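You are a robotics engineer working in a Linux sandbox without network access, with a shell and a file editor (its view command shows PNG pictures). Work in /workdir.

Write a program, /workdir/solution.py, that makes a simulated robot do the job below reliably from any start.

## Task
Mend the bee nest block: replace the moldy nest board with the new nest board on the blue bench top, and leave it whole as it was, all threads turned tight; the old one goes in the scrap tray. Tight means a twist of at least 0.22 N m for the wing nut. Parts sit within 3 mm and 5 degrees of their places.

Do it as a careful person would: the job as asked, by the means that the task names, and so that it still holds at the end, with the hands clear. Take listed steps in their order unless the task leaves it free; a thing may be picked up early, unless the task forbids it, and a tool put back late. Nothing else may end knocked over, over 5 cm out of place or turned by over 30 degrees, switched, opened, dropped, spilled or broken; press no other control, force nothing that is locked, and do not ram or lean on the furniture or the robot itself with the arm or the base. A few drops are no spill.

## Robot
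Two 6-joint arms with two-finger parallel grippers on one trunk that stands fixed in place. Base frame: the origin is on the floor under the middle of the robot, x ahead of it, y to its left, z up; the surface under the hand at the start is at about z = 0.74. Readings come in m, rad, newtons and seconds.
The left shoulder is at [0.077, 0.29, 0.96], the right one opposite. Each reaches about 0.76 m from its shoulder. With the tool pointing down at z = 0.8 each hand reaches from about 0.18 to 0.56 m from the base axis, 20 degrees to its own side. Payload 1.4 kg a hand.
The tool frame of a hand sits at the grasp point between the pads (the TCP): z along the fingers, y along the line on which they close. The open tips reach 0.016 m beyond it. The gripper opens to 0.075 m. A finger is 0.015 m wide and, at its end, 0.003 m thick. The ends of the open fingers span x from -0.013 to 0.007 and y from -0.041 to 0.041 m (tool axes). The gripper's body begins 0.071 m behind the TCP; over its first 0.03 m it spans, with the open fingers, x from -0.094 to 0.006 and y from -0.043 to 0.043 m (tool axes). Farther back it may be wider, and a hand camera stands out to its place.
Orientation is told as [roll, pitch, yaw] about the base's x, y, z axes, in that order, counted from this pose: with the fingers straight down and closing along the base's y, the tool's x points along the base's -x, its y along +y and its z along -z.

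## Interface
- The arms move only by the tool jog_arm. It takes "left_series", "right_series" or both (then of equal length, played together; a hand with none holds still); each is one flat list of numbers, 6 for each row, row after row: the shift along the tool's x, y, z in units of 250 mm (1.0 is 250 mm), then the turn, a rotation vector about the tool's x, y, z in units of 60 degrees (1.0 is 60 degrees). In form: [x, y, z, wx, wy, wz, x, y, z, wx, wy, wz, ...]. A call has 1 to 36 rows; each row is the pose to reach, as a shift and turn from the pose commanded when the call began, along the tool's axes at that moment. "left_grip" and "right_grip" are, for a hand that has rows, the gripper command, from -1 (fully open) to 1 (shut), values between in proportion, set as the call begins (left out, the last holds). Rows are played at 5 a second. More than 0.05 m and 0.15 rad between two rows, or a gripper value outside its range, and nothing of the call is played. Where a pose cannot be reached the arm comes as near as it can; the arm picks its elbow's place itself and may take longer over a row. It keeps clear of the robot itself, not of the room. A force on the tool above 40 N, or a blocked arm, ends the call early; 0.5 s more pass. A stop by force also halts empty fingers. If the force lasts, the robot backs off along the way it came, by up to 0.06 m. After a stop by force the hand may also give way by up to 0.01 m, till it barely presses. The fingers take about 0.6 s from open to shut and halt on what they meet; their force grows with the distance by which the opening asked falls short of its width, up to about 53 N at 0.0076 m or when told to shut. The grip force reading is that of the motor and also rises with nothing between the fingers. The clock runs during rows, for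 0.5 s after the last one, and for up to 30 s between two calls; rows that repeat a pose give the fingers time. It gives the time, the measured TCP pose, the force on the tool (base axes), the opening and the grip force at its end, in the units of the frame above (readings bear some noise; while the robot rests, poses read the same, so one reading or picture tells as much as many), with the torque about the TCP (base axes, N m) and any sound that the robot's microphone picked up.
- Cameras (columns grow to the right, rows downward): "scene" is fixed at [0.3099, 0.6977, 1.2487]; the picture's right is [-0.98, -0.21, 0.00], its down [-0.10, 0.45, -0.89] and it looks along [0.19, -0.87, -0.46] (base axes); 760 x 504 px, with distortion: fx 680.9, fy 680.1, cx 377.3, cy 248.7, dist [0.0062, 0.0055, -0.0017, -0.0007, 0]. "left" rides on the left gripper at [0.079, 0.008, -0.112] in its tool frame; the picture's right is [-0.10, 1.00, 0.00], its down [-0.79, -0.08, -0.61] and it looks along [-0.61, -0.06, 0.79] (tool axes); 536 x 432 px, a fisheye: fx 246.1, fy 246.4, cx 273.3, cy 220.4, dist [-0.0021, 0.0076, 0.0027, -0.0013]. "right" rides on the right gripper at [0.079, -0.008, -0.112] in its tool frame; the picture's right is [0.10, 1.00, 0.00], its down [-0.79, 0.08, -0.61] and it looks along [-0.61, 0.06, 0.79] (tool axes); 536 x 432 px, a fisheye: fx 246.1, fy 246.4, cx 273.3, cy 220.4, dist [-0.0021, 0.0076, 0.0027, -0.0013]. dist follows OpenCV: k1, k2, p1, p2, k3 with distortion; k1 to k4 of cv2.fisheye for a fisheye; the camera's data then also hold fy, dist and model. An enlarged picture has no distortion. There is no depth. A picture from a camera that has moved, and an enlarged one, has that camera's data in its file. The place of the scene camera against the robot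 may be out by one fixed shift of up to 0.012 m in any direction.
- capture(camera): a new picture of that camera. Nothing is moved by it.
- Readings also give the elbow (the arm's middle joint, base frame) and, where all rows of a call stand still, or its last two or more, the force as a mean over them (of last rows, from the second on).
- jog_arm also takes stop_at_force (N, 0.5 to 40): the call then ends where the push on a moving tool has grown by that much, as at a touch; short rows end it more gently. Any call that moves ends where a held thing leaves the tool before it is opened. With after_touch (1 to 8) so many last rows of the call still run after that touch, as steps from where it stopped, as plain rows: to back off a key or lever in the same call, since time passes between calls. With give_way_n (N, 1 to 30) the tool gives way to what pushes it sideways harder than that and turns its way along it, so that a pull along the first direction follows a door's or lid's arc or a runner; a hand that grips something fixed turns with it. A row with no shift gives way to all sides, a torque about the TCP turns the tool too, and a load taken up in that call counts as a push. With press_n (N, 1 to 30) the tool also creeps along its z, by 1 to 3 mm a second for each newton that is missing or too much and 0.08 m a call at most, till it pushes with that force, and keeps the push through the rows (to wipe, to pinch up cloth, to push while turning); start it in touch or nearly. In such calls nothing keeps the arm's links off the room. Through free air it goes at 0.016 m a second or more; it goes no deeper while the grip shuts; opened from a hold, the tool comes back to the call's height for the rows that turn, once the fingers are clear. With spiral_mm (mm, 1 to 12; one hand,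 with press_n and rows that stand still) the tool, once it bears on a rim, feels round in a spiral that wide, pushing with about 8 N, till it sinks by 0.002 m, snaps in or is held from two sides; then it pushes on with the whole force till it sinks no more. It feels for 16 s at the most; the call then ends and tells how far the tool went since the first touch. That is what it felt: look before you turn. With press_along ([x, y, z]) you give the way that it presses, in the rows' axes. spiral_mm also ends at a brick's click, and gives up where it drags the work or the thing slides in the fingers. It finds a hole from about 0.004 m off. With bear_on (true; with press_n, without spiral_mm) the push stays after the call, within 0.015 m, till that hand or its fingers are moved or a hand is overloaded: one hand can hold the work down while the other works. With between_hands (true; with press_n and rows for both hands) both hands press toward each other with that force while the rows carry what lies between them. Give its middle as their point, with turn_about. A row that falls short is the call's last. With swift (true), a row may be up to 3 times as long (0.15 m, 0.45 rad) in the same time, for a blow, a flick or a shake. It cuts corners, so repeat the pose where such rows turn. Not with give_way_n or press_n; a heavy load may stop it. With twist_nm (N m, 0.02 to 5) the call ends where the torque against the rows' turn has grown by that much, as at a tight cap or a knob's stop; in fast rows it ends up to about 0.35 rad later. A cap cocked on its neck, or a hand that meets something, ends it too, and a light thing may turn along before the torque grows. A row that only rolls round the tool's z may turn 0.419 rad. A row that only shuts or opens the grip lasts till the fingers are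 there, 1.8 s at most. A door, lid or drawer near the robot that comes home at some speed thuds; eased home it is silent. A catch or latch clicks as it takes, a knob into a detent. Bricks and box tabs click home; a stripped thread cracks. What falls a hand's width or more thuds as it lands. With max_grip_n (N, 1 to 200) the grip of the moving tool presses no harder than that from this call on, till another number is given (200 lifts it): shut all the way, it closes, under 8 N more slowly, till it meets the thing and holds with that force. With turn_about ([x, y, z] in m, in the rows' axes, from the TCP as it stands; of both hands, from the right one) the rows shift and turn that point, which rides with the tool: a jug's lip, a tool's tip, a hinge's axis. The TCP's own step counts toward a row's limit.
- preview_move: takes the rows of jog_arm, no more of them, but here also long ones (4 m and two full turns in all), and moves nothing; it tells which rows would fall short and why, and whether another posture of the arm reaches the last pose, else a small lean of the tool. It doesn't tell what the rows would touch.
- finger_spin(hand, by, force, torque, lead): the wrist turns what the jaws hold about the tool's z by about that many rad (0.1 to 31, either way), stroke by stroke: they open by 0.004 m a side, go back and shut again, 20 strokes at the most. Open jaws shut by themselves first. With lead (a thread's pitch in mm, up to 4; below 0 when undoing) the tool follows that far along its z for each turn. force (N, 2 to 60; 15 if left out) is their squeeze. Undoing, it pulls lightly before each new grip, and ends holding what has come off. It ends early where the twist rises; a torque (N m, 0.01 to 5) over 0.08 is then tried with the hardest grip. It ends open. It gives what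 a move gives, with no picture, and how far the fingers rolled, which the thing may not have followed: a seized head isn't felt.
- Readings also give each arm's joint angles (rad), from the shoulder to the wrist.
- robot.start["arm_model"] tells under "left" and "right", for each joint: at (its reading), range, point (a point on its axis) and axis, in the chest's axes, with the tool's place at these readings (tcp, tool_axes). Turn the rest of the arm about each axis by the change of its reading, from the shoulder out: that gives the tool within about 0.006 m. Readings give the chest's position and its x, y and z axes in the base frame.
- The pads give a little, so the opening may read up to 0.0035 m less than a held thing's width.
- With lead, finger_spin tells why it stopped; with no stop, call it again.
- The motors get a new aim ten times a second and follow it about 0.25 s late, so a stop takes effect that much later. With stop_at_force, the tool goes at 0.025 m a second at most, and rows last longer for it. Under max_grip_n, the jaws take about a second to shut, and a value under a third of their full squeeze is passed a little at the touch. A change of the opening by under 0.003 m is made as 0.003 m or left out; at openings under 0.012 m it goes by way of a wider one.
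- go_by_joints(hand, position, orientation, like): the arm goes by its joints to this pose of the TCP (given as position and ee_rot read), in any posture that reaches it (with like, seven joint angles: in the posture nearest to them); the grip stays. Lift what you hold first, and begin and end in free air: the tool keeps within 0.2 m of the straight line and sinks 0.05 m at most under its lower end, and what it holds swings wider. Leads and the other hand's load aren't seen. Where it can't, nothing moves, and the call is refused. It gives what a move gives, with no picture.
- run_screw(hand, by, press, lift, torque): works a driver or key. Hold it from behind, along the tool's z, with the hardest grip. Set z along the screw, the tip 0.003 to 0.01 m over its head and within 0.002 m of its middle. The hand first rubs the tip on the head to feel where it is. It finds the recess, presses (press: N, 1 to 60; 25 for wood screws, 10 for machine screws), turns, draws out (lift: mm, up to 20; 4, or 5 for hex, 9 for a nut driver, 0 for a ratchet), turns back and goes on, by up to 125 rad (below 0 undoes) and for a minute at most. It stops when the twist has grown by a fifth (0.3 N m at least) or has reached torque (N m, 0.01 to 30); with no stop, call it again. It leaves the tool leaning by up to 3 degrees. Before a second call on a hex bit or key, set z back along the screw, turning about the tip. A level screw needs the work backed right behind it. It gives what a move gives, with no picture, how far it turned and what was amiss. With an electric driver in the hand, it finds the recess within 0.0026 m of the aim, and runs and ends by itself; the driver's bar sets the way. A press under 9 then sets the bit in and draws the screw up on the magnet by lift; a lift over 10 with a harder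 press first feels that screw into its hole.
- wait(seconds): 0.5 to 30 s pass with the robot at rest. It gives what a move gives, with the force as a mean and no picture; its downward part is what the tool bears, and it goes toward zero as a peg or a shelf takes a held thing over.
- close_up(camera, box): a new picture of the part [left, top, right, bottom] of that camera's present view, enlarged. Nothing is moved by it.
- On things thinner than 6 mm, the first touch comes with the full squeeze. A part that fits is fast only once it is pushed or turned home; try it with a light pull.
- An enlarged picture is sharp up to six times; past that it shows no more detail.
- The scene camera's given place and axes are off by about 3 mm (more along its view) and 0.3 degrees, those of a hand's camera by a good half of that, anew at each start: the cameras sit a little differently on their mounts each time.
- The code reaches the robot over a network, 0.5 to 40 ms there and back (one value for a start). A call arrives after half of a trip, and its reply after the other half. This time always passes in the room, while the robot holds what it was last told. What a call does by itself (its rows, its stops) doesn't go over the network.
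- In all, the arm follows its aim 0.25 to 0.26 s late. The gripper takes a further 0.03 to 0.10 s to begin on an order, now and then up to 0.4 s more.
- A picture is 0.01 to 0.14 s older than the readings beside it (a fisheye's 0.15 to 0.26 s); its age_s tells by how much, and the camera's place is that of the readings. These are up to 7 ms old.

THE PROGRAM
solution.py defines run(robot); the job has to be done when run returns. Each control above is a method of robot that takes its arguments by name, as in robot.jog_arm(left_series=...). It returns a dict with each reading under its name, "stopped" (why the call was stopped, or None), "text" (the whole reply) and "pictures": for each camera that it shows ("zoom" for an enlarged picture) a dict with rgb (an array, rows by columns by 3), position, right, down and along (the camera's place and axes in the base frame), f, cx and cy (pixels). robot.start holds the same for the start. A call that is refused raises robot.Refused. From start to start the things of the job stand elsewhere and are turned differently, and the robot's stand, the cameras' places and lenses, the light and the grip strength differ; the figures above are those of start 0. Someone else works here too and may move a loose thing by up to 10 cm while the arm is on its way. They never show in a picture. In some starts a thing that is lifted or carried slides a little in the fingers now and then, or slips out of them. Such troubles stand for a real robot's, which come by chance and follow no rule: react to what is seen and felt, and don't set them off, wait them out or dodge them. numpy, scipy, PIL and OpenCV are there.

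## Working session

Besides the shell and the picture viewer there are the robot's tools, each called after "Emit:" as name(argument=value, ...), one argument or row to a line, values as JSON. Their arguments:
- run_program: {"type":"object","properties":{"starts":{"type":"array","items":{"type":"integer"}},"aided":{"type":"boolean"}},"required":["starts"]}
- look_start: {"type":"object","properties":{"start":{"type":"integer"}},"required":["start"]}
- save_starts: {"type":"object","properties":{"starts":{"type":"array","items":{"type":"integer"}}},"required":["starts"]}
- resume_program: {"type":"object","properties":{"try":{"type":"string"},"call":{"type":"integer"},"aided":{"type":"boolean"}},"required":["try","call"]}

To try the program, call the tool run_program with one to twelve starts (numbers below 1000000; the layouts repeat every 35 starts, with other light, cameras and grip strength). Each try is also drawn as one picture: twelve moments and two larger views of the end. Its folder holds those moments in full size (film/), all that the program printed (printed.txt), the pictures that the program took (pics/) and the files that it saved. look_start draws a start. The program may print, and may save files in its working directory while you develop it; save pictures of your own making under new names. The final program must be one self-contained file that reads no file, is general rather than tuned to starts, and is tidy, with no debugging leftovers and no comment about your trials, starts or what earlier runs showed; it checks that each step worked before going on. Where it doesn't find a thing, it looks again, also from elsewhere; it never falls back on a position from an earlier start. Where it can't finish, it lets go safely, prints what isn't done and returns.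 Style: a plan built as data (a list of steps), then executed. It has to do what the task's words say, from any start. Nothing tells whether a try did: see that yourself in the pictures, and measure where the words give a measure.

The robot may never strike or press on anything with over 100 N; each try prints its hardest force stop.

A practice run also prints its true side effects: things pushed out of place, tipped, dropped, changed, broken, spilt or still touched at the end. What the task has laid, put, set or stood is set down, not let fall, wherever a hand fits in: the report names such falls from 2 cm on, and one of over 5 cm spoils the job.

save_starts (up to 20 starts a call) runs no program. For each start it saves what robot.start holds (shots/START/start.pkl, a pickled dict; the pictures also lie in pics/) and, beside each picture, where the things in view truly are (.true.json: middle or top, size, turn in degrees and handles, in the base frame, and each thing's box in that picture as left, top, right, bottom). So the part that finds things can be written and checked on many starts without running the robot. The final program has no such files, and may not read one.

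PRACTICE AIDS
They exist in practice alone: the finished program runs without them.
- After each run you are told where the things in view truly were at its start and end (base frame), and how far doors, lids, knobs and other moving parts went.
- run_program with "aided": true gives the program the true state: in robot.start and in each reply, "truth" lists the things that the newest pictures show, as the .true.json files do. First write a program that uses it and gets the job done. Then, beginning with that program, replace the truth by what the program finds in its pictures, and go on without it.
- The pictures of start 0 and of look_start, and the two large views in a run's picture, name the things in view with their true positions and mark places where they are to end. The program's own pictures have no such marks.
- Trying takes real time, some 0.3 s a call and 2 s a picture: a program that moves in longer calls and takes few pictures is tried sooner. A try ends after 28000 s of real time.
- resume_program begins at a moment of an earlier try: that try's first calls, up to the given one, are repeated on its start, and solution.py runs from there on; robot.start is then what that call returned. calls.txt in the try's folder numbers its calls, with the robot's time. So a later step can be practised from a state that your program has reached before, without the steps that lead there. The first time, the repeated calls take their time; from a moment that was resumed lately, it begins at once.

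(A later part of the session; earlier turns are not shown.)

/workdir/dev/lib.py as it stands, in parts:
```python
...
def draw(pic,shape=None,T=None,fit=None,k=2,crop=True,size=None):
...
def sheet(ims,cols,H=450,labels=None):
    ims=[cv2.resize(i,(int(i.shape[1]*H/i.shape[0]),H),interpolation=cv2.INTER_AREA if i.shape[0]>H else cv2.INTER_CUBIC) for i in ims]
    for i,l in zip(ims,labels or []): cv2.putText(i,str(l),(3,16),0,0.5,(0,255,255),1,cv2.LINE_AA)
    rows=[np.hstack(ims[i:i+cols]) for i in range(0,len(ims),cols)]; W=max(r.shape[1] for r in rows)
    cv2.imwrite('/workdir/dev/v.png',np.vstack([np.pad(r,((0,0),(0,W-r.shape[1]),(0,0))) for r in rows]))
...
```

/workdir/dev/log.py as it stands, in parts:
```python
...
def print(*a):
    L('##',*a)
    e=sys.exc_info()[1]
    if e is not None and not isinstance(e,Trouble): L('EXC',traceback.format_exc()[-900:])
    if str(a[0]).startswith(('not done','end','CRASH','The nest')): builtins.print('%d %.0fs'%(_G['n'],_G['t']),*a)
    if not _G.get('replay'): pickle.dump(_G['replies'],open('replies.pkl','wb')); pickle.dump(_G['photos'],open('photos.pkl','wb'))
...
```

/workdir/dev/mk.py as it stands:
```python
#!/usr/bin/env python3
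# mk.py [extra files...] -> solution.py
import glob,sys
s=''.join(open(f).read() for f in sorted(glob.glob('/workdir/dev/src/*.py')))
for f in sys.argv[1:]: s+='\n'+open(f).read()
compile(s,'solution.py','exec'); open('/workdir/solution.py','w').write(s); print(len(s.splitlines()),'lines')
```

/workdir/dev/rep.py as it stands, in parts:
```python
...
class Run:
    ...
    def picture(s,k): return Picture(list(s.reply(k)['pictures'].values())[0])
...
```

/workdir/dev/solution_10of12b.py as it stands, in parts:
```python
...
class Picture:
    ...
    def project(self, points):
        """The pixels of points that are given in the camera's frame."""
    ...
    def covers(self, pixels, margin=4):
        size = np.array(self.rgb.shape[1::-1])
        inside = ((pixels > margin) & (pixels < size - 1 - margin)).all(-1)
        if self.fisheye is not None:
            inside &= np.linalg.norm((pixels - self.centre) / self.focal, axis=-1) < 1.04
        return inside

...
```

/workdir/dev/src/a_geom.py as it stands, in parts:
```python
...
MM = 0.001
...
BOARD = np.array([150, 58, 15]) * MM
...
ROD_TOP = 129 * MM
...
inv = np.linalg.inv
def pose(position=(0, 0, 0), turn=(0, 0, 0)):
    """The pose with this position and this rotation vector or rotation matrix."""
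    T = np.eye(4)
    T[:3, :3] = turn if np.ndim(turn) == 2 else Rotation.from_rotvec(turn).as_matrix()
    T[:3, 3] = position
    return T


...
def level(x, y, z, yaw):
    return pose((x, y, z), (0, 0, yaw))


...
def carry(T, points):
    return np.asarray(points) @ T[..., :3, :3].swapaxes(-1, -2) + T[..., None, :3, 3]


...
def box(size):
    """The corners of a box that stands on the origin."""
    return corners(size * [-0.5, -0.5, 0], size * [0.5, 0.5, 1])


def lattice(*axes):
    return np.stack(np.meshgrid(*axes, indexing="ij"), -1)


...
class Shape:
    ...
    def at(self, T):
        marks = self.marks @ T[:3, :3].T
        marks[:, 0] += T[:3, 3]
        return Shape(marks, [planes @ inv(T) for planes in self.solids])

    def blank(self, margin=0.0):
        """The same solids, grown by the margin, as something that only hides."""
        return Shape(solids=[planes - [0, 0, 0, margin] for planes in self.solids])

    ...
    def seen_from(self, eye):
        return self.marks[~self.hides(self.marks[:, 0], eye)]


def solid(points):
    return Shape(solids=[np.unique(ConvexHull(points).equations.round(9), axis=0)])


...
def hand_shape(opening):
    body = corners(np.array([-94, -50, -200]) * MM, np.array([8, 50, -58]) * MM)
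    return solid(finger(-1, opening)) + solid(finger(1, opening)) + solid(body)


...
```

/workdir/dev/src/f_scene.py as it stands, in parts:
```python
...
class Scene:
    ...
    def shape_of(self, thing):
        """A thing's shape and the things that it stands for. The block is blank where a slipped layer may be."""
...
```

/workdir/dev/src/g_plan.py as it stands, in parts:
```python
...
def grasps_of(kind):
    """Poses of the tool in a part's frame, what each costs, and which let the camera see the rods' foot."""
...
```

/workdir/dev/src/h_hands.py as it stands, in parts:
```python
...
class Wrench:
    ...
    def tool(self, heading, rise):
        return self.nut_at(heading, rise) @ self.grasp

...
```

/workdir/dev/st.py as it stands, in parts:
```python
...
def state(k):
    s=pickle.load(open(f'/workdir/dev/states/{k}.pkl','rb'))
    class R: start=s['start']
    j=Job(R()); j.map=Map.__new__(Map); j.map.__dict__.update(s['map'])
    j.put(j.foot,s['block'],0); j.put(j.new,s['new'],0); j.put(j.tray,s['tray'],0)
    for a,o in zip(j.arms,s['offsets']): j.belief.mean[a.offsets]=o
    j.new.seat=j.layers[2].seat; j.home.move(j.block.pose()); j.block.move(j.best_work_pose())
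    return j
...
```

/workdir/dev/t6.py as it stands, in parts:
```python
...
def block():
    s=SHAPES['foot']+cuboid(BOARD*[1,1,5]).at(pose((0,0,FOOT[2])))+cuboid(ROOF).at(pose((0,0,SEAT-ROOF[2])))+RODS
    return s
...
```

```bash
cd /workdir/dev; cat > s1.py <<'E'
from rep import *
r=Run('037_start8'); ims=[]
for k in (401,402,403,410):
    if r.R[k][0] in('close_up','capture'): ims.append(draw(r.picture(k),k=1))
sheet(ims,4,380)
E
python3 s1.py
cat > s2.py <<'E'
from st import *
j=state(8); arm=j.arms[0]; B=j.block.pose()
for n in j.nuts: n.missing=True; n.base=None
g,c,sg=grasps_of('board'); ways=lattice([0],[0,8,16,24],[0,15,30,42]).reshape(-1,3)
for k,(_,lean,back) in enumerate(ways):
    out=[]
    for n in (2,3,4,5):
        for i,l in enumerate(j.layers): l.missing=i>=n; l.base=j.block if i<n else None
        for h in (ROD_TOP+18*MM,ROD_TOP+5*MM,ROD_TOP-20*MM):
            P=B@level(0,0,h,0); tool=P@g[k]; cam=tool@arm.told_mount
            shape=j.shape_of(j.foot)[0].at(B)+solid(box(BOARD)).at(P).blank(.4*MM)+hand_shape(.058).at(tool).blank(.8*MM)
            m=shape.seen_from(cam[:3,3]); ok=arm.whole_view.covers(arm.whole_view.project(carry(inv(cam),m[:,0]))); m=m[ok]
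            along=np.abs(m[:,1]@B[:3,0])>.9
            out.append('%3d/%-3d'%(along.sum(),(~along).sum()))
        out.append('|')
    print('lean %2d back %2d'%(lean,back),int(sg[k]),'%.2f'%c[k],*out)
E
python3 s2.py; grep -h "transfer .* grasp" ../runs/03[1-7]*/log.txt | grep "79[0-9].0 \|80[0-9].0 \|82[0-9].0 \|83[0-9].0 " | sed 's/.*grasp (\([^|]*\)|.*t\(1[0-9][0-9]\)[^)]*) (.*/\1 \2/' | awk '{printf "%d %d\n", ($1<0?-$1:$1)+.5, 180-$4}' | sort | uniq -c | sort -rn | head -20
```

```text
lean  0 back  0 1 0.18  14/92   12/92   41/92  |  12/100  12/100  41/100 |  12/106  12/106  41/106 |  12/114  12/114  41/114 |
lean  0 back 15 1 0.11  33/127  33/127  51/127 |  33/135  31/135  49/135 |  31/141  31/141  41/141 |  31/149  29/149  39/149 |
lean  0 back 30 1 0.15  63/132  52/132  61/129 |  53/140  49/139  51/136 |  50/145  39/141  49/142 |  40/149  37/149  39/150 |
lean  0 back 42 1 0.21  81/132  70/132  63/133 |  71/140  68/140  60/137 |  59/146  56/145  48/142 |  56/153  45/149  38/150 |
lean  8 back  0 1 0.10  44/130  34/127  60/127 |  34/135  34/135  60/135 |  34/141  32/141  50/141 |  32/149  30/149  48/149 |
lean  8 back 15 1 0.03  67/132  64/132  70/131 |  65/140  54/140  60/135 |  55/145  51/144  58/141 |  52/150  41/149  48/149 |
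lean  8 back 30 1 0.07  89/132  83/132  82/132 |  85/140  73/140  69/139 |  75/146  61/146  59/141 |  63/154  58/152  55/149 |
lean  8 back 42 1 0.13 107/132 102/132  84/132 | 103/140  91/140  72/140 |  92/146  79/146  66/141 |  80/154  67/153  54/149 |
lean 16 back  0 0 0.16  71/103  67/108  53/122 |  67/111  55/116  48/126 |  57/117  52/121  38/132 |  54/124  42/125  26/140 |
lean 16 back 15 0 0.09 102/132  89/132  71/132 |  91/140  77/140  59/140 |  81/146  73/146  46/141 |  77/154  60/153  39/149 |
lean 16 back 30 1 0.13 125/132 117/132  91/132 | 114/140 106/140  77/140 | 102/146  94/146  63/145 |  90/154  74/154  47/149 |
lean 16 back 42 1 0.19 153/132 136/132 107/132 | 133/140 116/140  87/140 | 122/146 102/146  73/146 | 108/154  90/154  52/149 |
lean 24 back  0 0 0.25 107/70   97/70   69/77  |  96/78   86/78   57/85  |  87/84   74/84   52/87  |  75/92   54/92   36/94  |
lean 24 back 15 0 0.17 140/92  124/102  95/127 | 129/100 113/110  81/135 | 116/106 100/116  69/140 | 105/114  76/124  47/144 |
lean 24 back 30 0 0.22 174/132 157/132 114/132 | 161/140 135/140 100/140 | 141/146 122/146  86/146 | 128/154  95/154  52/149 |
lean 24 back 42 0 0.28 204/132 176/132 131/132 | 182/140 156/140 116/140 | 160/146 141/146  94/146 | 146/154 103/154  59/149 |
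     16 1 1
     11 45 16
      8 33 16
      7 0 0
      6 17 8
      2 32 8
      1 44 8
```

View /workdir/dev/v.png

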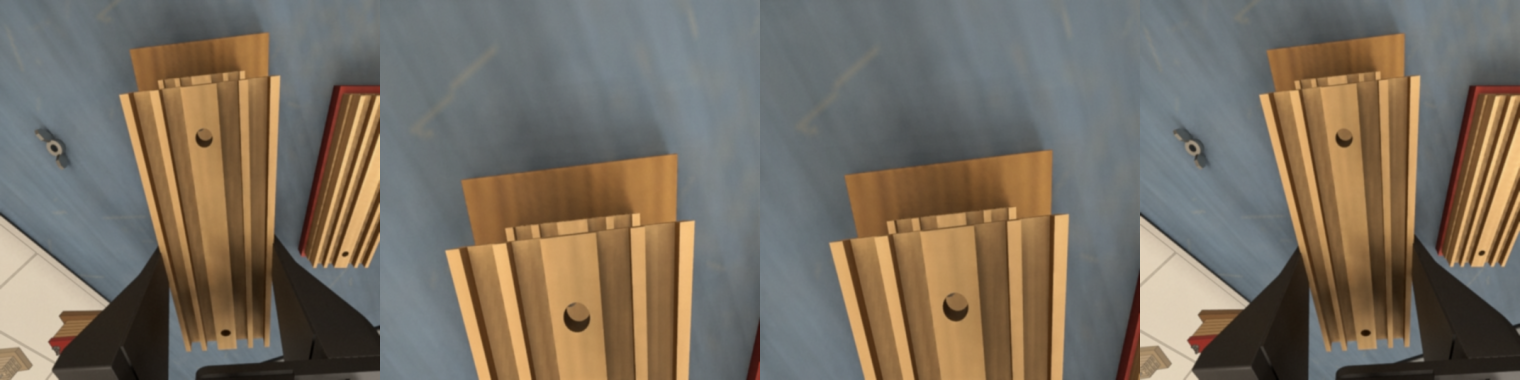

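```bash
cd /workdir/dev && wc -l src/*.py && cat src/a_geom.py src/b_vision.py
```

```text
   279 src/a_geom.py
   144 src/b_vision.py
   108 src/c_chain.py
   252 src/d_arm.py
   123 src/e_bench.py
   351 src/f_scene.py
   221 src/g_plan.py
   420 src/h_hands.py
   267 src/i_job.py
  2165 total
"""Mend the bee nest block: swap its moldy board for the new one and bolt it up again."""
import itertools

import cv2
import numpy as np
from scipy import linalg, ndimage
from scipy.spatial import ConvexHull
from scipy.spatial.transform import Rotation

MM = 0.001
DEG = np.pi / 180

BENCH_Z = 0.74
ROBOT_STAND = np.array([0.33, 2.0, 0.86])
FOOT = np.array([190, 100, 22]) * MM
BOARD = np.array([150, 58, 15]) * MM
ROOF = np.array([160, 58, 16]) * MM
TRAY = np.array([215, 125, 22]) * MM
NUT = np.array([34, 13, 19]) * MM
SIZES = {"foot": FOOT, "board": BOARD, "roof": ROOF, "tray": TRAY, "nut": NUT, "toppled": NUT[[2, 0, 1]]}
TRAY_FLOOR = 4 * MM
BOARD_COUNT = 5
RIBS = np.array([[-29, -25.5], [-17.75, -14.25], [-6.5, 6.5], [14.25, 17.75], [25.5, 29]]) * MM
GROOVE_FLOOR = 7 * MM
ROD_X = 58 * MM
ROD_TOP = 129 * MM
HOLE_RADIUS = 3.3 * MM
SEAT = FOOT[2] + BOARD_COUNT * BOARD[2] + ROOF[2]
HUB_RADIUS = 6.5 * MM
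HUB_HEIGHT = 9 * MM
WING = np.array([[5, 1], [10.9, 3], [16.95, 11], [16.95, 17.1], [13.8, 19.1], [8.85, 17.2], [5.25, 9]]) * MM
WING_THICKNESS = 3.1 * MM
PITCH = 1 * MM
THREAD_LENGTH = 6 * MM
FULL_OPENING = 75 * MM
BLOCK_WEIGHT = 5.0


class Trouble(Exception):
    """A step did not work."""


# ---------------------------------------------------------------- poses (4 x 4 matrices)

inv = np.linalg.inv


def pose(position=(0, 0, 0), turn=(0, 0, 0)):
    """The pose with this position and this rotation vector or rotation matrix."""
    T = np.eye(4)
    T[:3, :3] = turn if np.ndim(turn) == 2 else Rotation.from_rotvec(turn).as_matrix()
    T[:3, 3] = position
    return T


def six(shift, turn):
    return np.repeat([shift, turn], 3)


def nudge(change):
    return pose(change[:3], change[3:])


def as_six(T):
    """Position and rotation vector of a pose, or of each of several."""
    return np.concatenate([T[..., :3, 3], Rotation.from_matrix(T[..., :3, :3]).as_rotvec()], -1)


def twist(T, goal):
    """The shift and the turn, in base axes, that lead from a pose to another."""
    turn = Rotation.from_matrix(goal[..., :3, :3] @ T[..., :3, :3].swapaxes(-1, -2)).as_rotvec()
    return np.concatenate([goal[..., :3, 3] - T[..., :3, 3], turn], -1)


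def level(x, y, z, yaw):
    return pose((x, y, z), (0, 0, yaw))


def raised(T, dz):
    return pose((0, 0, dz)) @ T


def turned(T, yaw):
    return T @ level(0, 0, 0, yaw)


def both_ways(T):
    return np.stack([T, turned(T, np.pi)], -3).reshape(-1, 4, 4)


def distance(A, B):
    return np.linalg.norm(A[..., :3, 3] - B[..., :3, 3], axis=-1)


def yaw_of(T):
    return np.arctan2(T[1, 0], T[0, 0])


def tilt_of(T):
    return np.arccos(np.clip(T[2, 2], -1, 1))


def wrap(angle, period=2 * np.pi):
    return (angle + period / 2) % period - period / 2


def carry(T, points):
    return np.asarray(points) @ T[..., :3, :3].swapaxes(-1, -2) + T[..., None, :3, 3]


def unit(v):
    return v / np.linalg.norm(v, axis=-1, keepdims=True)


def corners(low, high):
    return np.array(list(itertools.product(*zip(low, high))))


def box(size):
    """The corners of a box that stands on the origin."""
    return corners(size * [-0.5, -0.5, 0], size * [0.5, 0.5, 1])


def lattice(*axes):
    return np.stack(np.meshgrid(*axes, indexing="ij"), -1)


def footprint(size):
    return lattice(np.linspace(-0.5, 0.5, 7), np.linspace(-0.5, 0.5, 4), [0]).reshape(-1, 3) * size


def gap_to_box(points, T, size):
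    """How far points are outside a box that stands on a pose."""
    out = np.abs(carry(inv(T), points) - size * [0, 0, 0.5]) - size / 2
    return np.linalg.norm(out.clip(0), axis=-1) + out.max(-1).clip(None, 0)


# ---------------------------------------------------------------- shapes

class Shape:
    """Points on a thing's edges, and the convex solids that it is made of.

    A row of `marks` holds a point, the edge's direction there and, where it is
    known, the direction toward the brighter side. A solid is a list of planes.
    """

    def __init__(self, marks=(), solids=()):
        self.marks = np.reshape(marks, (-1, 3, 3))
        self.solids = list(solids)

    def __add__(self, other):
        return Shape(np.concatenate([self.marks, other.marks]), self.solids + other.solids)

    def at(self, T):
        marks = self.marks @ T[:3, :3].T
        marks[:, 0] += T[:3, 3]
        return Shape(marks, [planes @ inv(T) for planes in self.solids])

    def blank(self, margin=0.0):
        """The same solids, grown by the margin, as something that only hides."""
        return Shape(solids=[planes - [0, 0, 0, margin] for planes in self.solids])

    def hides(self, points, eye):
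        hidden = np.zeros(len(points), bool)
        for planes in self.solids:
            outside = points @ planes[:, :3].T + planes[:, 3] + 0.15 * MM
            rate = (eye - points) @ planes[:, :3].T + 1e-12
            enter = np.where(rate < 0, -outside / rate, 0).max(1)
            leave = np.where(rate > 0, -outside / rate, 1).min(1)
            hidden |= np.maximum(enter, 0) < np.minimum(leave, 1)
        return hidden

    def seen_from(self, eye):
        return self.marks[~self.hides(self.marks[:, 0], eye)]


def solid(points):
    return Shape(solids=[np.unique(ConvexHull(points).equations.round(9), axis=0)])


def line(a, b, step, bright=(0, 0, 0)):
    a, b = np.array(a, float), np.array(b, float)
    n = max(1, round(np.linalg.norm(b - a) / step))
    return Shape([[a + (b - a) * (k + 0.5) / n, unit(b - a), bright] for k in range(n)])


def circle(centre, radius, count, bright=0):
    rays = [np.array([np.cos(a), np.sin(a), 0]) for a in np.arange(count) * 2 * np.pi / count]
    return Shape([[centre + radius * r, (-r[1], r[0], 0), bright * r] for r in rays])


def total(shapes):
    return sum(shapes, Shape())


def cuboid(size, step=4 * MM):
    points = box(size)
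    edges = [line(a, b, step) for a, b in itertools.combinations(points, 2) if (a != b).sum() == 1]
    return total(edges) + solid(points)


def holes(height):
    return total(circle((x, 0, height), HOLE_RADIUS, 12, 1) for x in (-ROD_X, ROD_X))


def board_shape():
    x, y, z = BOARD * [0.5, 0.5, 1]
    shape = holes(z) + solid(corners((-x, -y, 0), (x, y, GROOVE_FLOOR + MM)))
    for a, b in RIBS:
        shape += solid(corners((-x, a, 0), (x, b, z)))
        for side, inward in ((a, 1), (b, -1)):
            outer = abs(side) > y - MM
            shape += line((-x, side, z), (x, side, z), (4 if outer else 9) * MM, (0, 0 if outer else inward, 0))
        shape += total(line((end, a, z), (end, b, z), 1.8 * MM) for end in (-x, x))
    for s in (-1, 1):
        shape += line((-x, s * y, 0), (x, s * y, 0), 6 * MM) + line((s * x, -y, 0), (s * x, y, 0), 4 * MM)
    return shape


def nut_shape():
    rim = circle((0, 0, HUB_HEIGHT), HUB_RADIUS, 32)
    shape = rim + circle((0, 0, HUB_HEIGHT), HOLE_RADIUS, 20) + circle((0, 0, 0), HUB_RADIUS, 10)
    shape += solid(np.vstack([rim.marks[::2, 0], rim.marks[::2, 0] * [1, 1, 0]]))
    for end in (-1, 1):
        faces = [[(end * x, side * WING_THICKNESS / 2, z) for x, z in WING] for side in (-1, 1)]
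        shape += solid(faces[0] + faces[1])
        shape += total(line(a, b, 1.3 * MM) for face in faces for a, b in zip(face[1:], face[2:]))
        shape += total(line(a, b, 1.3 * MM) for a, b in list(zip(*faces))[2:])
    return shape


def tray_shape():
    x, y, z = TRAY * [0.5, 0.5, 1]
    r = 12 * MM
    sides = [line((r - x, s * y, z), (x - r, s * y, z), 5 * MM) + line((s * x, r - y, z), (s * x, y - r, z), 5 * MM)
             for s in (-1, 1)]
    return total(sides)


RODS = total(solid(corners((x - 3 * MM, -3 * MM, 0), (x + 3 * MM, 3 * MM, ROD_TOP))) for x in (-ROD_X, ROD_X))
# A toppled nut rests on its hub (90 degrees) or on its wings (117 degrees); this is the pose between the two.
ON_SIDE = turned(pose(turn=(0, -103 * DEG, 0)) @ pose((HUB_RADIUS, 0, -HUB_HEIGHT)), 90 * DEG)
SHAPES = {"foot": cuboid(FOOT) + RODS, "board": board_shape(), "roof": cuboid(ROOF) + holes(ROOF[2]),
          "tray": tray_shape(), "nut": nut_shape(), "toppled": nut_shape().at(ON_SIDE)}
BULK = {**SHAPES, "board": solid(box(BOARD))}


def fingertip_outline(side):
    """The outline that the hand's camera sees of a fully open finger."""
    def spot(x, out, z):
        return np.array([x * MM, side * (FULL_OPENING / 2 + out * MM), z * MM])

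    knee, heel = spot(7.8, 6.1, -13), spot(-5.9, 0, 14.8)
    return (line(spot(7.8, 1.25, 14.8), knee, 2 * MM, (0, side, 0))
            + line(knee, spot(7.8, 17.2, -40), 2 * MM, (0, side, 0))
            + line(spot(5, 0, 14.8), heel, 1.5 * MM, (0, 0, 1))
            + line(heel, spot(-28.1, 0, -15), 2 * MM, (-1, 0, 0)))


def finger(side, opening):
    """The corners of a finger in the tool frame."""
    points = [(7, 0, 16), (-4, 0, 16), (7, 3, 16), (-4, 3, 16), (9, 0, -71), (-80, 0, -71),
              (9, 26, -60), (-80, 26, -60), (9, 26, -71), (-80, 0, -60)]
    return (np.array(points) * MM + [0, opening / 2, 0]) * [1, side, 1]


def hand_shape(opening):
    body = corners(np.array([-94, -50, -200]) * MM, np.array([8, 50, -58]) * MM)
    return solid(finger(-1, opening)) + solid(finger(1, opening)) + solid(body)


def hand_points(opening):
    """Points all over the underside of the hand: fingers, body, wrist and camera."""
    tip, root = lattice([7, 1, -5], [0, 3], [16]), lattice([9, -35, -80], [0, 26], [-60])
    one = np.linspace(tip, root, 5).reshape(-1, 3) + [0, opening / 2 / MM, 0]
    body = lattice(np.linspace(-94, 8, 5), np.linspace(-50, 50, 5), [-62]).reshape(-1, 3)
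    wrist = lattice([-100, -45, 10], [-50, 0, 50], [-130, -220]).reshape(-1, 3)
    camera = 30 * unit(lattice([-1, 0, 1], [-1, 0, 1], [0.1, 1.2]).reshape(-1, 3)) + [85, 0, -118]
    return np.vstack([one, one * [1, -1, 1], body, wrist, camera]) * MM


# ---------------------------------------------------------------- pictures

FEWEST_MARKS = 40


class Picture:
    def __init__(self, data):
        self.rgb = cv2.GaussianBlur(np.asarray(data["rgb"], np.float32), (0, 0), 0.7)
        self.focal = np.array([data["f"], data.get("fy", data["f"])])
        self.centre = np.array([data["cx"], data["cy"]]) - 0.5
        self.fisheye = data["dist"] if data.get("model") == "fisheye" else None
        axes = np.array([data["right"], data["down"], data["along"]]).T
        self.told_pose = pose(data["position"], Rotation.from_matrix(axes).as_matrix())

    def project(self, points):
        """The pixels of points that are given in the camera's frame."""
        if self.fisheye is None:
            flat = points[..., :2] / np.maximum(points[..., 2:], MM)
        else:
            radius = np.linalg.norm(points[..., :2], axis=-1, keepdims=True) + 1e-12
            angle = np.arctan2(radius, points[..., 2:])
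            bent = angle * np.polyval([*self.fisheye[::-1], 1], np.minimum(angle, 1.3) ** 2)
            flat = points[..., :2] * bent / radius
        return flat * self.focal + self.centre

    def covers(self, pixels, margin=4):
        size = np.array(self.rgb.shape[1::-1])
        inside = ((pixels > margin) & (pixels < size - 1 - margin)).all(-1)
        if self.fisheye is not None:
            inside &= np.linalg.norm((pixels - self.centre) / self.focal, axis=-1) < 1.04
        return inside

    def colours(self, pixels):
        return cv2.remap(self.rgb, pixels.astype(np.float32), None, cv2.INTER_LINEAR,
                         borderMode=cv2.BORDER_REPLICATE)


class Edges:
    """What a picture shows across the visible edges of a shape, with the shape at a given pose."""

    STEP = 0.5

    def __init__(self, picture, shape, T):
        marks = shape.seen_from(inv(T)[:3, 3])
        marks = marks[picture.covers(picture.project(carry(T, marks[:, 0])))]
        if len(marks) < FEWEST_MARKS:
            raise Trouble("the thing is out of view")
        points = marks[:, 0]
        self.picture = picture
        self.pixels = picture.project(carry(T, points))
        moved = [picture.project(carry(T, points + 1e-5 * axis)) for axis in np.eye(3)]
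        slope = np.stack(moved - self.pixels, 2) / 1e-5
        self.along = unit(np.einsum("nij,nj->ni", slope, marks[:, 1]) + 1e-9)
        self.across = self.along[:, ::-1] * [1, -1]
        pull = np.einsum("ni,nij->nj", self.across, slope)
        self.sign = np.sign((pull * marks[:, 2]).sum(1))
        self.jacobian = np.hstack([pull, np.cross(points, pull)])

    def steps(self, reach):
        """The step in colour at offsets up to `reach` px across each edge, and its contrast from 0 to 1."""
        offsets = np.arange(-reach - 1, reach + 1.1, self.STEP)
        spots = self.pixels[:, None] + offsets[:, None] * self.across[:, None]
        profile = np.mean([self.picture.colours(spots + s * self.along[:, None]) for s in (-1, 0, 1)], 0)
        change = profile[:, 2:] - profile[:, :-2]
        step = np.linalg.norm(change, axis=2)
        step[change.sum(2) * self.sign[:, None] < 0] = 0
        relative = (step / (profile[:, 1:-1].mean(2) + 40)) ** 2
        return offsets[1:-1], step, relative / (relative + 0.07 ** 2)

    def nearest(self, window):
        """The offset and the contrast of the likeliest edge near each mark."""
        offsets, step, contrast = self.steps(np.ceil(2 * window))
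        peak = (step[:, 1:-1] >= step[:, :-2]) & (step[:, 1:-1] > step[:, 2:])
        merit = peak * np.sqrt(step[:, 1:-1]) * contrast[:, 1:-1] * np.exp(-0.5 * (offsets[1:-1] / window) ** 2)
        n, k = np.arange(len(merit)), merit.argmax(1) + 1
        a, b, c = step[n, k - 1], step[n, k], step[n, k + 1]
        shift = np.clip(0.5 * (a - c) / np.minimum(a - 2 * b + c, -1e-6), -1, 1)
        return offsets[k] + shift * self.STEP, contrast[n, k] * peak[n, k - 1]


def search_pose(picture, shape, T, spread):
    """Anneal a swarm of poses around T; the best ones, no two alike."""
    edges = Edges(picture, shape, T)
    reach = np.linalg.norm(edges.jacobian * spread, axis=1).mean()
    offsets, step, contrast = edges.steps(np.ceil(3.5 * reach + 3))
    contrast = (contrast * (step >= ndimage.maximum_filter1d(step, 3, axis=1))).astype(np.float32)
    first = np.arange(len(contrast)) * len(offsets)
    random = np.random.default_rng(0)
    swarm, scale = np.zeros((1, 6)), 1.0
    while True:
        width = max(0.22 * reach * scale, 0.9)
        kernel = np.exp(-0.5 * (np.arange(-round(6 * width), round(6 * width) + 1) * Edges.STEP / width) ** 2)
        field = ndimage.grey_dilation(contrast, structure=kernel[None] - 1).clip(0)
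        born = swarm[random.integers(len(swarm), size=5000)] + random.normal(size=(5000, 6)) * spread * scale
        swarm = np.vstack([swarm, born])
        shifts = (swarm @ edges.jacobian.T).astype(np.float32)
        cells = np.rint((shifts - offsets[0]) / Edges.STEP).clip(0, len(offsets) - 1).astype(int)
        score = field.ravel()[cells + first].mean(1) - 0.002 * ((swarm / spread) ** 2).sum(1)
        best = np.argsort(-score)[:120]
        swarm, shifts = swarm[best], shifts[best]
        if reach * scale < 2:
            break
        scale *= 0.5
    chosen = []
    for k in range(len(swarm)):
        if len(chosen) < 3 and all(np.std(shifts[k] - shifts[j]) > 2.5 for j in chosen):
            chosen.append(k)
    return [T @ nudge(swarm[k]) for k in chosen]


class Fit:
    """A shape's pose in the camera's frame, drawn onto the edges of a picture.

    Its quality is the share of edges found, lengthwise or crosswise, whichever is less.
    """

    def __init__(self, picture, shape, T, guess, spread):
        prior = np.diag(1 / (2 * spread) ** 2)
        for window in (4, 3, 2, 1.5, 1.2):
            edges = Edges(picture, shape, T)
            offset, contrast = edges.nearest(window)
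            back, move = as_six(inv(T) @ guess), np.zeros(6)
            for _ in range(4):
                miss = offset - edges.jacobian @ move
                weighted = edges.jacobian.T * (contrast / (1 + (miss / (0.4 * window)) ** 2))
                information = weighted @ edges.jacobian + prior
                move = np.linalg.solve(information, weighted @ offset + prior @ back)
            T = T @ nudge(move)
        self.pose, self.covariance = T, inv(information)
        hits = contrast * np.exp(-0.5 * miss ** 2)
        shares = unit(edges.jacobian[:, :2] + 1e-9) ** 2
        self.quality = (hits @ shares / (shares.sum(0) + 1)).min()


def fit_shape(picture, shape, guess, spread):
    """The best fit near a guessed pose, whose error is `spread` (x, y, z, and the turn about each)."""
    try:
        fits = [Fit(picture, shape, T, guess, spread) for T in search_pose(picture, shape, guess, spread)]
    except Trouble:
        return None
    return max(fits, key=lambda fit: fit.quality)
```

```bash
cd /workdir/dev && python3 mk.py && cat src/f_scene.py
```

```text
2165 lines


# ---------------------------------------------------------------- the things, and looking at them

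LAYERS = ("board", "roof")
QUALITY = {"foot": 0.55, "board": 0.56, "roof": 0.56, "tray": 0.56, "nut": 0.45, "toppled": 0.42}
LENIENT, CONVINCING = 0.66, 0.6
VAGUENESS = {"nut": np.array([0.3, 0.3, 5, 100, 100, 30]) * MM, "toppled": np.array([1, 1, 3, 300, 400, 60]) * MM,
             "tray": six(4 * MM, 0.02), "askew": np.array([1, 1, 4, 40, 40, 10]) * MM}
LEEWAY = {"nut": (0, 0, 0.25), "toppled": (0.15, 0.25, 0.15), "askew": (0.03, 0.02, 0.01)}
WIDE = np.array([10 * MM, 10 * MM, 8 * MM, 0.04, 0.04, 0.08])
AS_IT_IS = [np.eye(4)]
ANY_TURN = [level(0, 0, 0, yaw * DEG) for yaw in range(0, 180, 20)]
SLIGHT_TURNS = [level(0, 0, 0, yaw * DEG) for yaw in (0, -10, 10)]
LEANING = [pose((0, 0, 10 * MM), np.array(tilt) * way * DEG) for tilt in ((14, 0, 0), (28, 0, 0), (0, 10, 0))
           for way in (-1, 1)]


class Place:
    """Where on the bench something of this length stands: x, y and yaw, as entries of the belief."""

    def __init__(self, belief, T, length=FOOT[0]):
        self.belief, self.length = belief, length
        self.index = belief.add(np.zeros(3), np.zeros(3))
        self.move(T)

    def pose(self, entries=None):
        x, y, yaw = self.belief.mean[self.index] if entries is None else entries
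        return level(x, y, BENCH_Z, yaw)

    def move(self, T):
        self.belief.mean[self.index] = [*T[:2, 3], yaw_of(T)]

    def loosen(self, doubt):
        self.belief.loosen(self.index, [doubt, doubt, 2 * doubt / self.length])


class Thing:
    """A thing at an offset from its base, which is a place or the arm that holds it.

    `seat` is its pose in the whole block and `seen` the pose in which it showed last; `missing` tells that it
    has yet to be seen where it is thought to be. A nut that lies on its side is of the kind "toppled".
    """

    def __init__(self, name, kind, seat=None):
        self.name, self.kind, self.seat, self.hue = name, kind, seat, HUES.get(kind)
        self.base, self.offset, self.missing, self.seen = None, np.eye(4), True, None

    @property
    def size(self):
        return SIZES[self.kind]

    def manner(self):
        """Its kind, or that it rests at a slant."""
        return "askew" if tilt_of(self.offset) > 1 * DEG else self.kind

    def pose(self):
        return self.base.pose() @ self.offset

    def corners(self):
        return carry(self.pose(), box(self.size))

    def attach(self, base, offset):
        self.base, self.offset, self.missing = base, offset, False

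    def is_under(self, points):
        return (np.abs(carry(inv(self.pose()), points)[:, :2]) < self.size[:2] / 2).all()


class Scene:
    """The things of the job, and what the cameras tell of them."""

    def __init__(self, robot):
        self.belief = Belief()
        self.arms = [Arm(robot, side, self.belief) for side in ("left", "right")]
        self.onlooker = Onlooker(robot, self.belief)
        self.block = Place(self.belief, np.eye(4))
        self.foot = Thing("the block", "foot", np.eye(4))
        self.layers = [Thing(f"nest board {k + 1}", "board", level(0, 0, FOOT[2] + k * BOARD[2], 0))
                       for k in range(BOARD_COUNT)]
        self.layers.append(Thing("the roof", "roof", level(0, 0, SEAT - ROOF[2], 0)))
        self.nuts = [Thing(f"wing nut {k + 1}", "nut", level(x, 0, SEAT, 90 * DEG))
                     for k, x in enumerate((ROD_X, -ROD_X))]
        self.new, self.tray = Thing("the new nest board", "board"), Thing("the scrap tray", "tray")
        self.things = [self.foot, *self.layers, *self.nuts, self.new, self.tray]
        for part in (self.foot, *self.layers, *self.nuts):
            part.attach(self.block, part.seat)
        self.foot.missing, self.map, self.vain_searches = True, None, 0

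    def known(self):
        return [thing for thing in self.things if not thing.missing]

    def lost(self):
        return [thing for thing in self.things if thing.missing]

    def standing(self):
        return [thing for thing in self.known() if isinstance(thing.base, Place)]

    def held(self, arm):
        return next((thing for thing in self.things if thing.base is arm), None)

    def stack(self):
        """The layers that are on the rods, from the bottom up."""
        layers = [thing for thing in self.known() if thing.base is self.block and thing.kind in LAYERS]
        return sorted(layers, key=lambda layer: layer.offset[2, 3])

    def height_of(self, part):
        return part.pose()[2, 3] - BENCH_Z

    def is_at_rest(self, part):
        return part.base is not self.block and part.base not in self.arms and part.manner() == part.kind

    def is_on_bench(self, part):
        return self.is_at_rest(part) and self.height_of(part) < 2 * MM

    def fallen(self, part, T):
        """The pose in which a part rests straight below a pose."""
        floors = [other.pose()[2, 3] + (TRAY_FLOOR if other is self.tray else other.size[2])
                  for other in self.standing()
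                  if other is not part and other not in self.nuts and other.is_under(T[None, :3, 3])]
        return level(*T[:2, 3], max(floors, default=BENCH_Z), yaw_of(T))

    def put(self, thing, T, doubt):
        """Note that a thing stands by itself at about this pose."""
        place = self.block if thing is self.foot else Place(self.belief, T, thing.size[0])
        place.move(T)
        place.loosen(doubt)
        thing.attach(place, inv(place.pose()) @ T)

    def is_over_rods(self, part):
        return np.linalg.norm((inv(self.block.pose()) @ part.pose() - part.seat)[:2, 3]) < 10 * MM

    def lose(self, part):
        """Note that a part has left the fingers, and is to be looked for below them."""
        if self.is_over_rods(part) and part.kind != "toppled":
            part.attach(self.block, inv(self.block.pose()) @ part.pose())
        else:
            self.put(part, self.fallen(part, part.pose()), 10 * MM)
        part.missing = True

    def shape_of(self, thing):
        """A thing's shape and the things that it stands for. The block is blank where a slipped layer may be."""
        shape, stack = SHAPES[thing.kind], self.stack() if thing is self.foot else []
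        if stack:
            shape += SHAPES[stack[-1].kind].at(stack[-1].offset)
        if len(stack) > 1:
            shape += cuboid(BOARD * [1, 1, len(stack) - 1]).at(stack[0].seat)
        for part in self.lost() if stack else []:
            if part.base is self.block and part.kind in LAYERS:
                on_stack = raised(stack[-1].offset, stack[-1].size[2] - 1 * MM)
                shape += solid(np.vstack(carry(np.array([part.offset, on_stack]), box(part.size)))).blank(1 * MM)
        return shape, [thing, *stack]

    def fit(self, viewer, thing, T, spread, picture=None, stances=AS_IT_IS, demand=1.0):
        """A thing's pose in the camera's frame, from about T; None if the picture does not show it there."""
        shape, members = self.shape_of(thing)
        others = [BULK[other.kind].at(other.pose()) for other in self.known()
                  if other not in members and not (other.base is self.block and self.foot.missing)]
        hands = [hand_shape(arm.opening).at(arm.pose()) for arm in self.arms]
        cover = total(others).blank(0.4 * MM) + total(hands).blank(0.8 * MM)
        if picture is None:
            points = (shape.at(T) + cover).seen_from(viewer.camera()[:3, 3])[:, 0]
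            if viewer.sees(points).sum() < FEWEST_MARKS:
                return None
            picture = viewer.photo(np.vstack([points + 2 * spread[:3] * way for way in (-1, 1)]))
        fits = [fit_shape(picture, shape + cover.at(inv(G)), inv(viewer.camera()) @ G, spread) for G in T @ stances]
        best = max(filter(None, fits), key=lambda fit: fit.quality, default=None)
        return best if best and best.quality > demand * QUALITY[thing.kind] else None

    def mismatch(self, viewer, thing, seen):
        """The entries of the belief that decide where a standing thing shows, and how they miss the pose seen."""
        return (np.append(viewer.errors, thing.base.index),
                lambda x: as_six(inv(viewer.camera(x[:-3]) @ seen) @ thing.base.pose(x[-3:]) @ thing.offset))

    def learn(self, viewer, thing, fit):
        """Correct a standing thing's place, and the viewer's errors, by a fit; False if the two disagree."""
        thing.seen = viewer.camera() @ fit.pose
        same_way = np.cos(yaw_of(thing.seen) - yaw_of(thing.pose())) > 0
        noise = 2 * fit.covariance + np.diag(VAGUENESS.get(thing.manner(), six(0.25 * MM, 0.001)) ** 2)
        return self.belief.update(*self.mismatch(viewer, thing, turned(fit.pose, 0 if same_way else np.pi)), noise)

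    def locate(self, viewer, thing, doubt, picture=None, demand=1.0):
        """Look for a standing thing near its known place, from which it may have moved by `doubt`."""
        thing.base.loosen(doubt)
        index, miss = self.mismatch(viewer, thing, inv(viewer.camera()) @ thing.pose())
        _, _, covariance = self.belief.linearise(index, miss, self.belief.mean[index])
        spread = np.minimum(np.sqrt(np.diag(covariance)) + six(0.6 * MM, 0.002), WIDE)
        spread[3:] = np.maximum(spread[3:], LEEWAY.get(thing.manner(), 0))
        fit = self.fit(viewer, thing, thing.pose(), spread, picture, demand=demand)
        return fit is not None and self.learn(viewer, thing, fit)

    def look(self, arm, thing, doubt=1 * MM, picture=None):
        """Measure a standing thing; a second try allows for more, in its place and in the arm's errors."""
        if self.locate(arm, thing, doubt, picture):
            return
        self.belief.loosen(arm.bend, np.full(6, 2 * BEND))
        if not self.locate(arm, thing, 6 * MM, demand=LENIENT):
            thing.missing = True
            raise Trouble(f"{thing.name} is not where it was")

    def likely_poses(self, thing, view):
        """Where a view suggests that a thing stands, and where it was last thought to be."""
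        others = [other for other in self.standing() if other not in (thing, self.tray)
                  and not (other.base is self.block and (thing is self.foot or self.foot.missing))]
        cover = total(solid(other.corners()) for other in others).blank(4 * MM)
        faces = [(thing, 0)]
        if thing is self.foot:
            faces = [(top, top.offset[2, 3]) for top in self.stack()[-1:]] + faces
        elif thing.base and self.height_of(thing) > 10 * MM:
            faces.append((thing, self.fallen(thing, thing.pose())[2, 3] - BENCH_Z))
        near = thing.pose() if self.map else None
        maps = [(face, view.plane(floor + face.size[2] / 2, cover)) for face, floor in faces]
        if thing in self.nuts:
            ledge = gap_to_box(GRID + 10 * MM * UP, self.block.pose(), FOOT) < 0
            maps.append((thing, view.patch(ledge, FOOT[2] + 6 * MM, cover)))
        poses = [candidates(tone, face.size, face.hue, near) for face, tone in maps]
        if self.map:
            poses = [[T for T in some if distance(T, near) < 0.25 and self.map.gap(T[None, :3, 3]) > 0]
                     for some in poses]
        poses = [T for some in poses for T in some[:3]]
        if self.map or not thing.missing:
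            poses.insert(0 if self.map else 1, thing.pose())
        return poses if thing in (self.foot, self.tray) else [self.fallen(thing, T) for T in poses]

    def spot(self, arm, thing, view):
        """Look for a standing thing all over a view; a part may have fallen, and lie on its side or at a slant.

        Much looks a little like a nut, so a doubtful one counts only after whole searches have shown no better.
        """
        ways, least = [(thing.kind, SLIGHT_TURNS, WIDE)], 0
        if thing in self.nuts:
            least = CONVINCING - 0.05 * self.vain_searches
            ways = [("nut", ANY_TURN, np.array([4, 4, 2, 10, 10, 150]) * MM),
                    ("toppled", both_ways(np.array(ANY_TURN)), np.array([4, 4, 2, 150, 250, 150]) * MM)]
        elif self.map and thing.kind in LAYERS:
            ways.append((thing.kind, LEANING, WIDE * [1, 1, 1, 2, 1.5, 1]))
        doubtful = []
        for T, (kind, stances, spread) in itertools.product(self.likely_poses(thing, view), ways):
            thing.kind = kind
            fit = self.fit(arm, thing, T, spread, stances=stances)
            if fit and least < fit.quality < CONVINCING:
                doubtful.append((fit, kind, T[2, 3]))
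            elif fit and fit.quality >= CONVINCING and self.adopt(arm, thing, fit, kind, T[2, 3]):
                return True
        return any(self.adopt(arm, thing, *find) for find in sorted(doubtful, key=lambda find: -find[0].quality))

    def is_taken(self, T):
        """Whether a layer is known to lie at about this pose already; they all look alike."""
        core = carry(T, 0.4 * footprint(BOARD) + [0, 0, BOARD[2] / 2])
        return any(gap_to_box(core, other.pose(), other.size).min() < 0
                   for other in self.standing() if other.kind in LAYERS)

    def adopt(self, arm, thing, fit, kind, floor):
        """Take it that a fit shows a thing that rests at this height, unless the two disagree."""
        before, thing.kind = (thing.base, thing.offset, thing.missing), kind
        if thing.missing:
            found = arm.camera() @ fit.pose
            if thing.base and thing.kind != "toppled" and np.cos(yaw_of(found) - yaw_of(thing.pose())) < 0:
                found = turned(found, np.pi)
            if thing.kind in LAYERS and self.is_taken(found):
                return False
            askew = self.map and thing.kind in LAYERS and tilt_of(found) > 4 * DEG
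            self.put(thing, found if askew else level(*found[:2, 3], floor, yaw_of(found)), 50 * MM)
        if self.learn(arm, thing, fit):
            arm.calibrated |= thing is self.foot
            return True
        if thing is self.foot:
            self.belief.loosen(arm.offsets, np.full(6, 0.01))
        thing.base, thing.offset, thing.missing = before
        return False

    def spot_on_rods(self, arm, part):
        """Look for a part that was lost over the rods, at every height at which it can have stayed."""
        top, nut = [self.foot, *self.stack()][-1], part in self.nuts
        if nut:
            part.kind = "nut"
        lowest, yaw = top.offset[2, 3] + top.size[2], yaw_of(part.offset)
        spread = np.array([1.5 * MM, 1.5 * MM, 3 * MM, 0.01, 0.02, 0.15 if nut else 0.01])
        for height in np.arange(lowest, ROD_TOP + 5 * MM, 9 * MM):
            T = self.block.pose() @ level(part.seat[0, 3], 0, height, yaw)
            fit = self.fit(arm, part, T, spread, stances=ANY_TURN if nut else AS_IT_IS)
            found = fit and inv(self.block.pose()) @ arm.camera() @ fit.pose
            if fit and found[2, 3] > lowest - 4 * MM:
                height = found[2, 3] if found[2, 3] > lowest + 3 * MM else lowest
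                part.attach(self.block, level(part.seat[0, 3], 0, height, yaw_of(found)))
                return True
        return False

    def look_round(self, arm):
        """Look for the block and for all that is missing; gives the picture and the motors' angles."""
        shot = arm.photo(), arm.motors
        if not arm.fingers_found:
            arm.fingers_found = arm.find_fingers()
        self.spot(arm, self.foot, arm.view(*shot))
        for thing in self.lost():
            if thing is not self.foot and not (thing.base is self.block and self.spot_on_rods(arm, thing)):
                self.spot(arm, thing, arm.view(*shot))
        return shot

    def in_fingers(self, part):
        return abs(part.base.opening - part.size[1]) < 5 * MM

    def check_grip(self, part):
        if not self.in_fingers(part):
            raise Trouble(f"{part.name} is not in the fingers")

    def gauge_held(self, part):
        """Measure how a part sits in the fingers."""
        self.check_grip(part)
        if part.kind == "toppled":
            return
        arm = part.base
        close = np.array([2.5 * MM, 0.6 * MM, 2 * MM, 0.012, 0.04, 0.15 if part.kind == "nut" else 0.01])
        fit = (self.fit(arm, part, part.pose(), close)
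               or self.fit(arm, part, part.pose(), close * [4, 1, 3, 1, 5, 2], demand=LENIENT))
        if fit is None:
            raise Trouble(f"cannot make out {part.name} in the fingers")
        part.offset = inv(arm.pose()) @ arm.camera() @ fit.pose

    def gauge_nut(self, arm, nut, search=False):
        """Measure the block, and the turn and the height of a nut on its rod."""
        picture = arm.photo(carry(nut.pose(), corners((-0.04, -0.04, -0.005), (0.04, 0.04, 0.02))))
        self.look(arm, self.foot, picture=picture)
        spread = np.array([0.5 * MM, 0.5 * MM, 1.5 * MM, 0.003, 0.003, 0.15])
        fit = (not search and self.fit(arm, nut, nut.pose(), spread, picture)
               or self.fit(arm, nut, nut.pose(), spread, picture, ANY_TURN, LENIENT))
        if fit is None:
            nut.missing = True
            raise Trouble(f"cannot make out {nut.name} on its rod")
        found = inv(self.block.pose()) @ arm.camera() @ fit.pose
        nut.offset = level(nut.seat[0, 3], 0, found[2, 3], yaw_of(found))

    def shades(self, arm):
        """How bright the side of each nest board in the block is."""
        picture = arm.photo(carry(self.block.pose(), box(np.append(ROOF[:2], SEAT))))
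        seen = inv(arm.camera()) @ self.block.pose()
        side = np.sign(inv(seen)[1, 3]) * BOARD[1] / 2
        face = lattice(np.linspace(-0.06, 0.06, 30), [side], np.linspace(4, 11, 4) * MM).reshape(-1, 3)
        pixels = [picture.project(carry(seen @ board.seat, face)) for board in self.layers[:-1]]
        return np.median(tones(picture.colours(np.array(pixels))).sum(2), axis=1)

    def clearance(self, points, ignore=None):
        """How far points are from all that stands on the bench, but for what stands at one place."""
        gaps = [gap_to_box(points, np.eye(4), ROBOT_STAND)] + ([self.map.gap(points)] if self.map else [])
        gaps += [np.linalg.norm(points[..., :2] - arm.chain.points[0, :2], axis=-1) - 0.07 for arm in self.arms]
        for thing in self.things:
            if isinstance(thing.base, Place) and not (ignore and distance(thing.base.pose(), ignore.pose()) < 25 * MM):
                gaps.append(gap_to_box(points, thing.pose(), thing.size))
                if thing is self.foot:
                    gaps.append(gap_to_box(points, thing.pose(), np.array([2 * ROD_X + 8 * MM, 20 * MM, ROD_TOP])))
        return np.min(gaps, 0)
```

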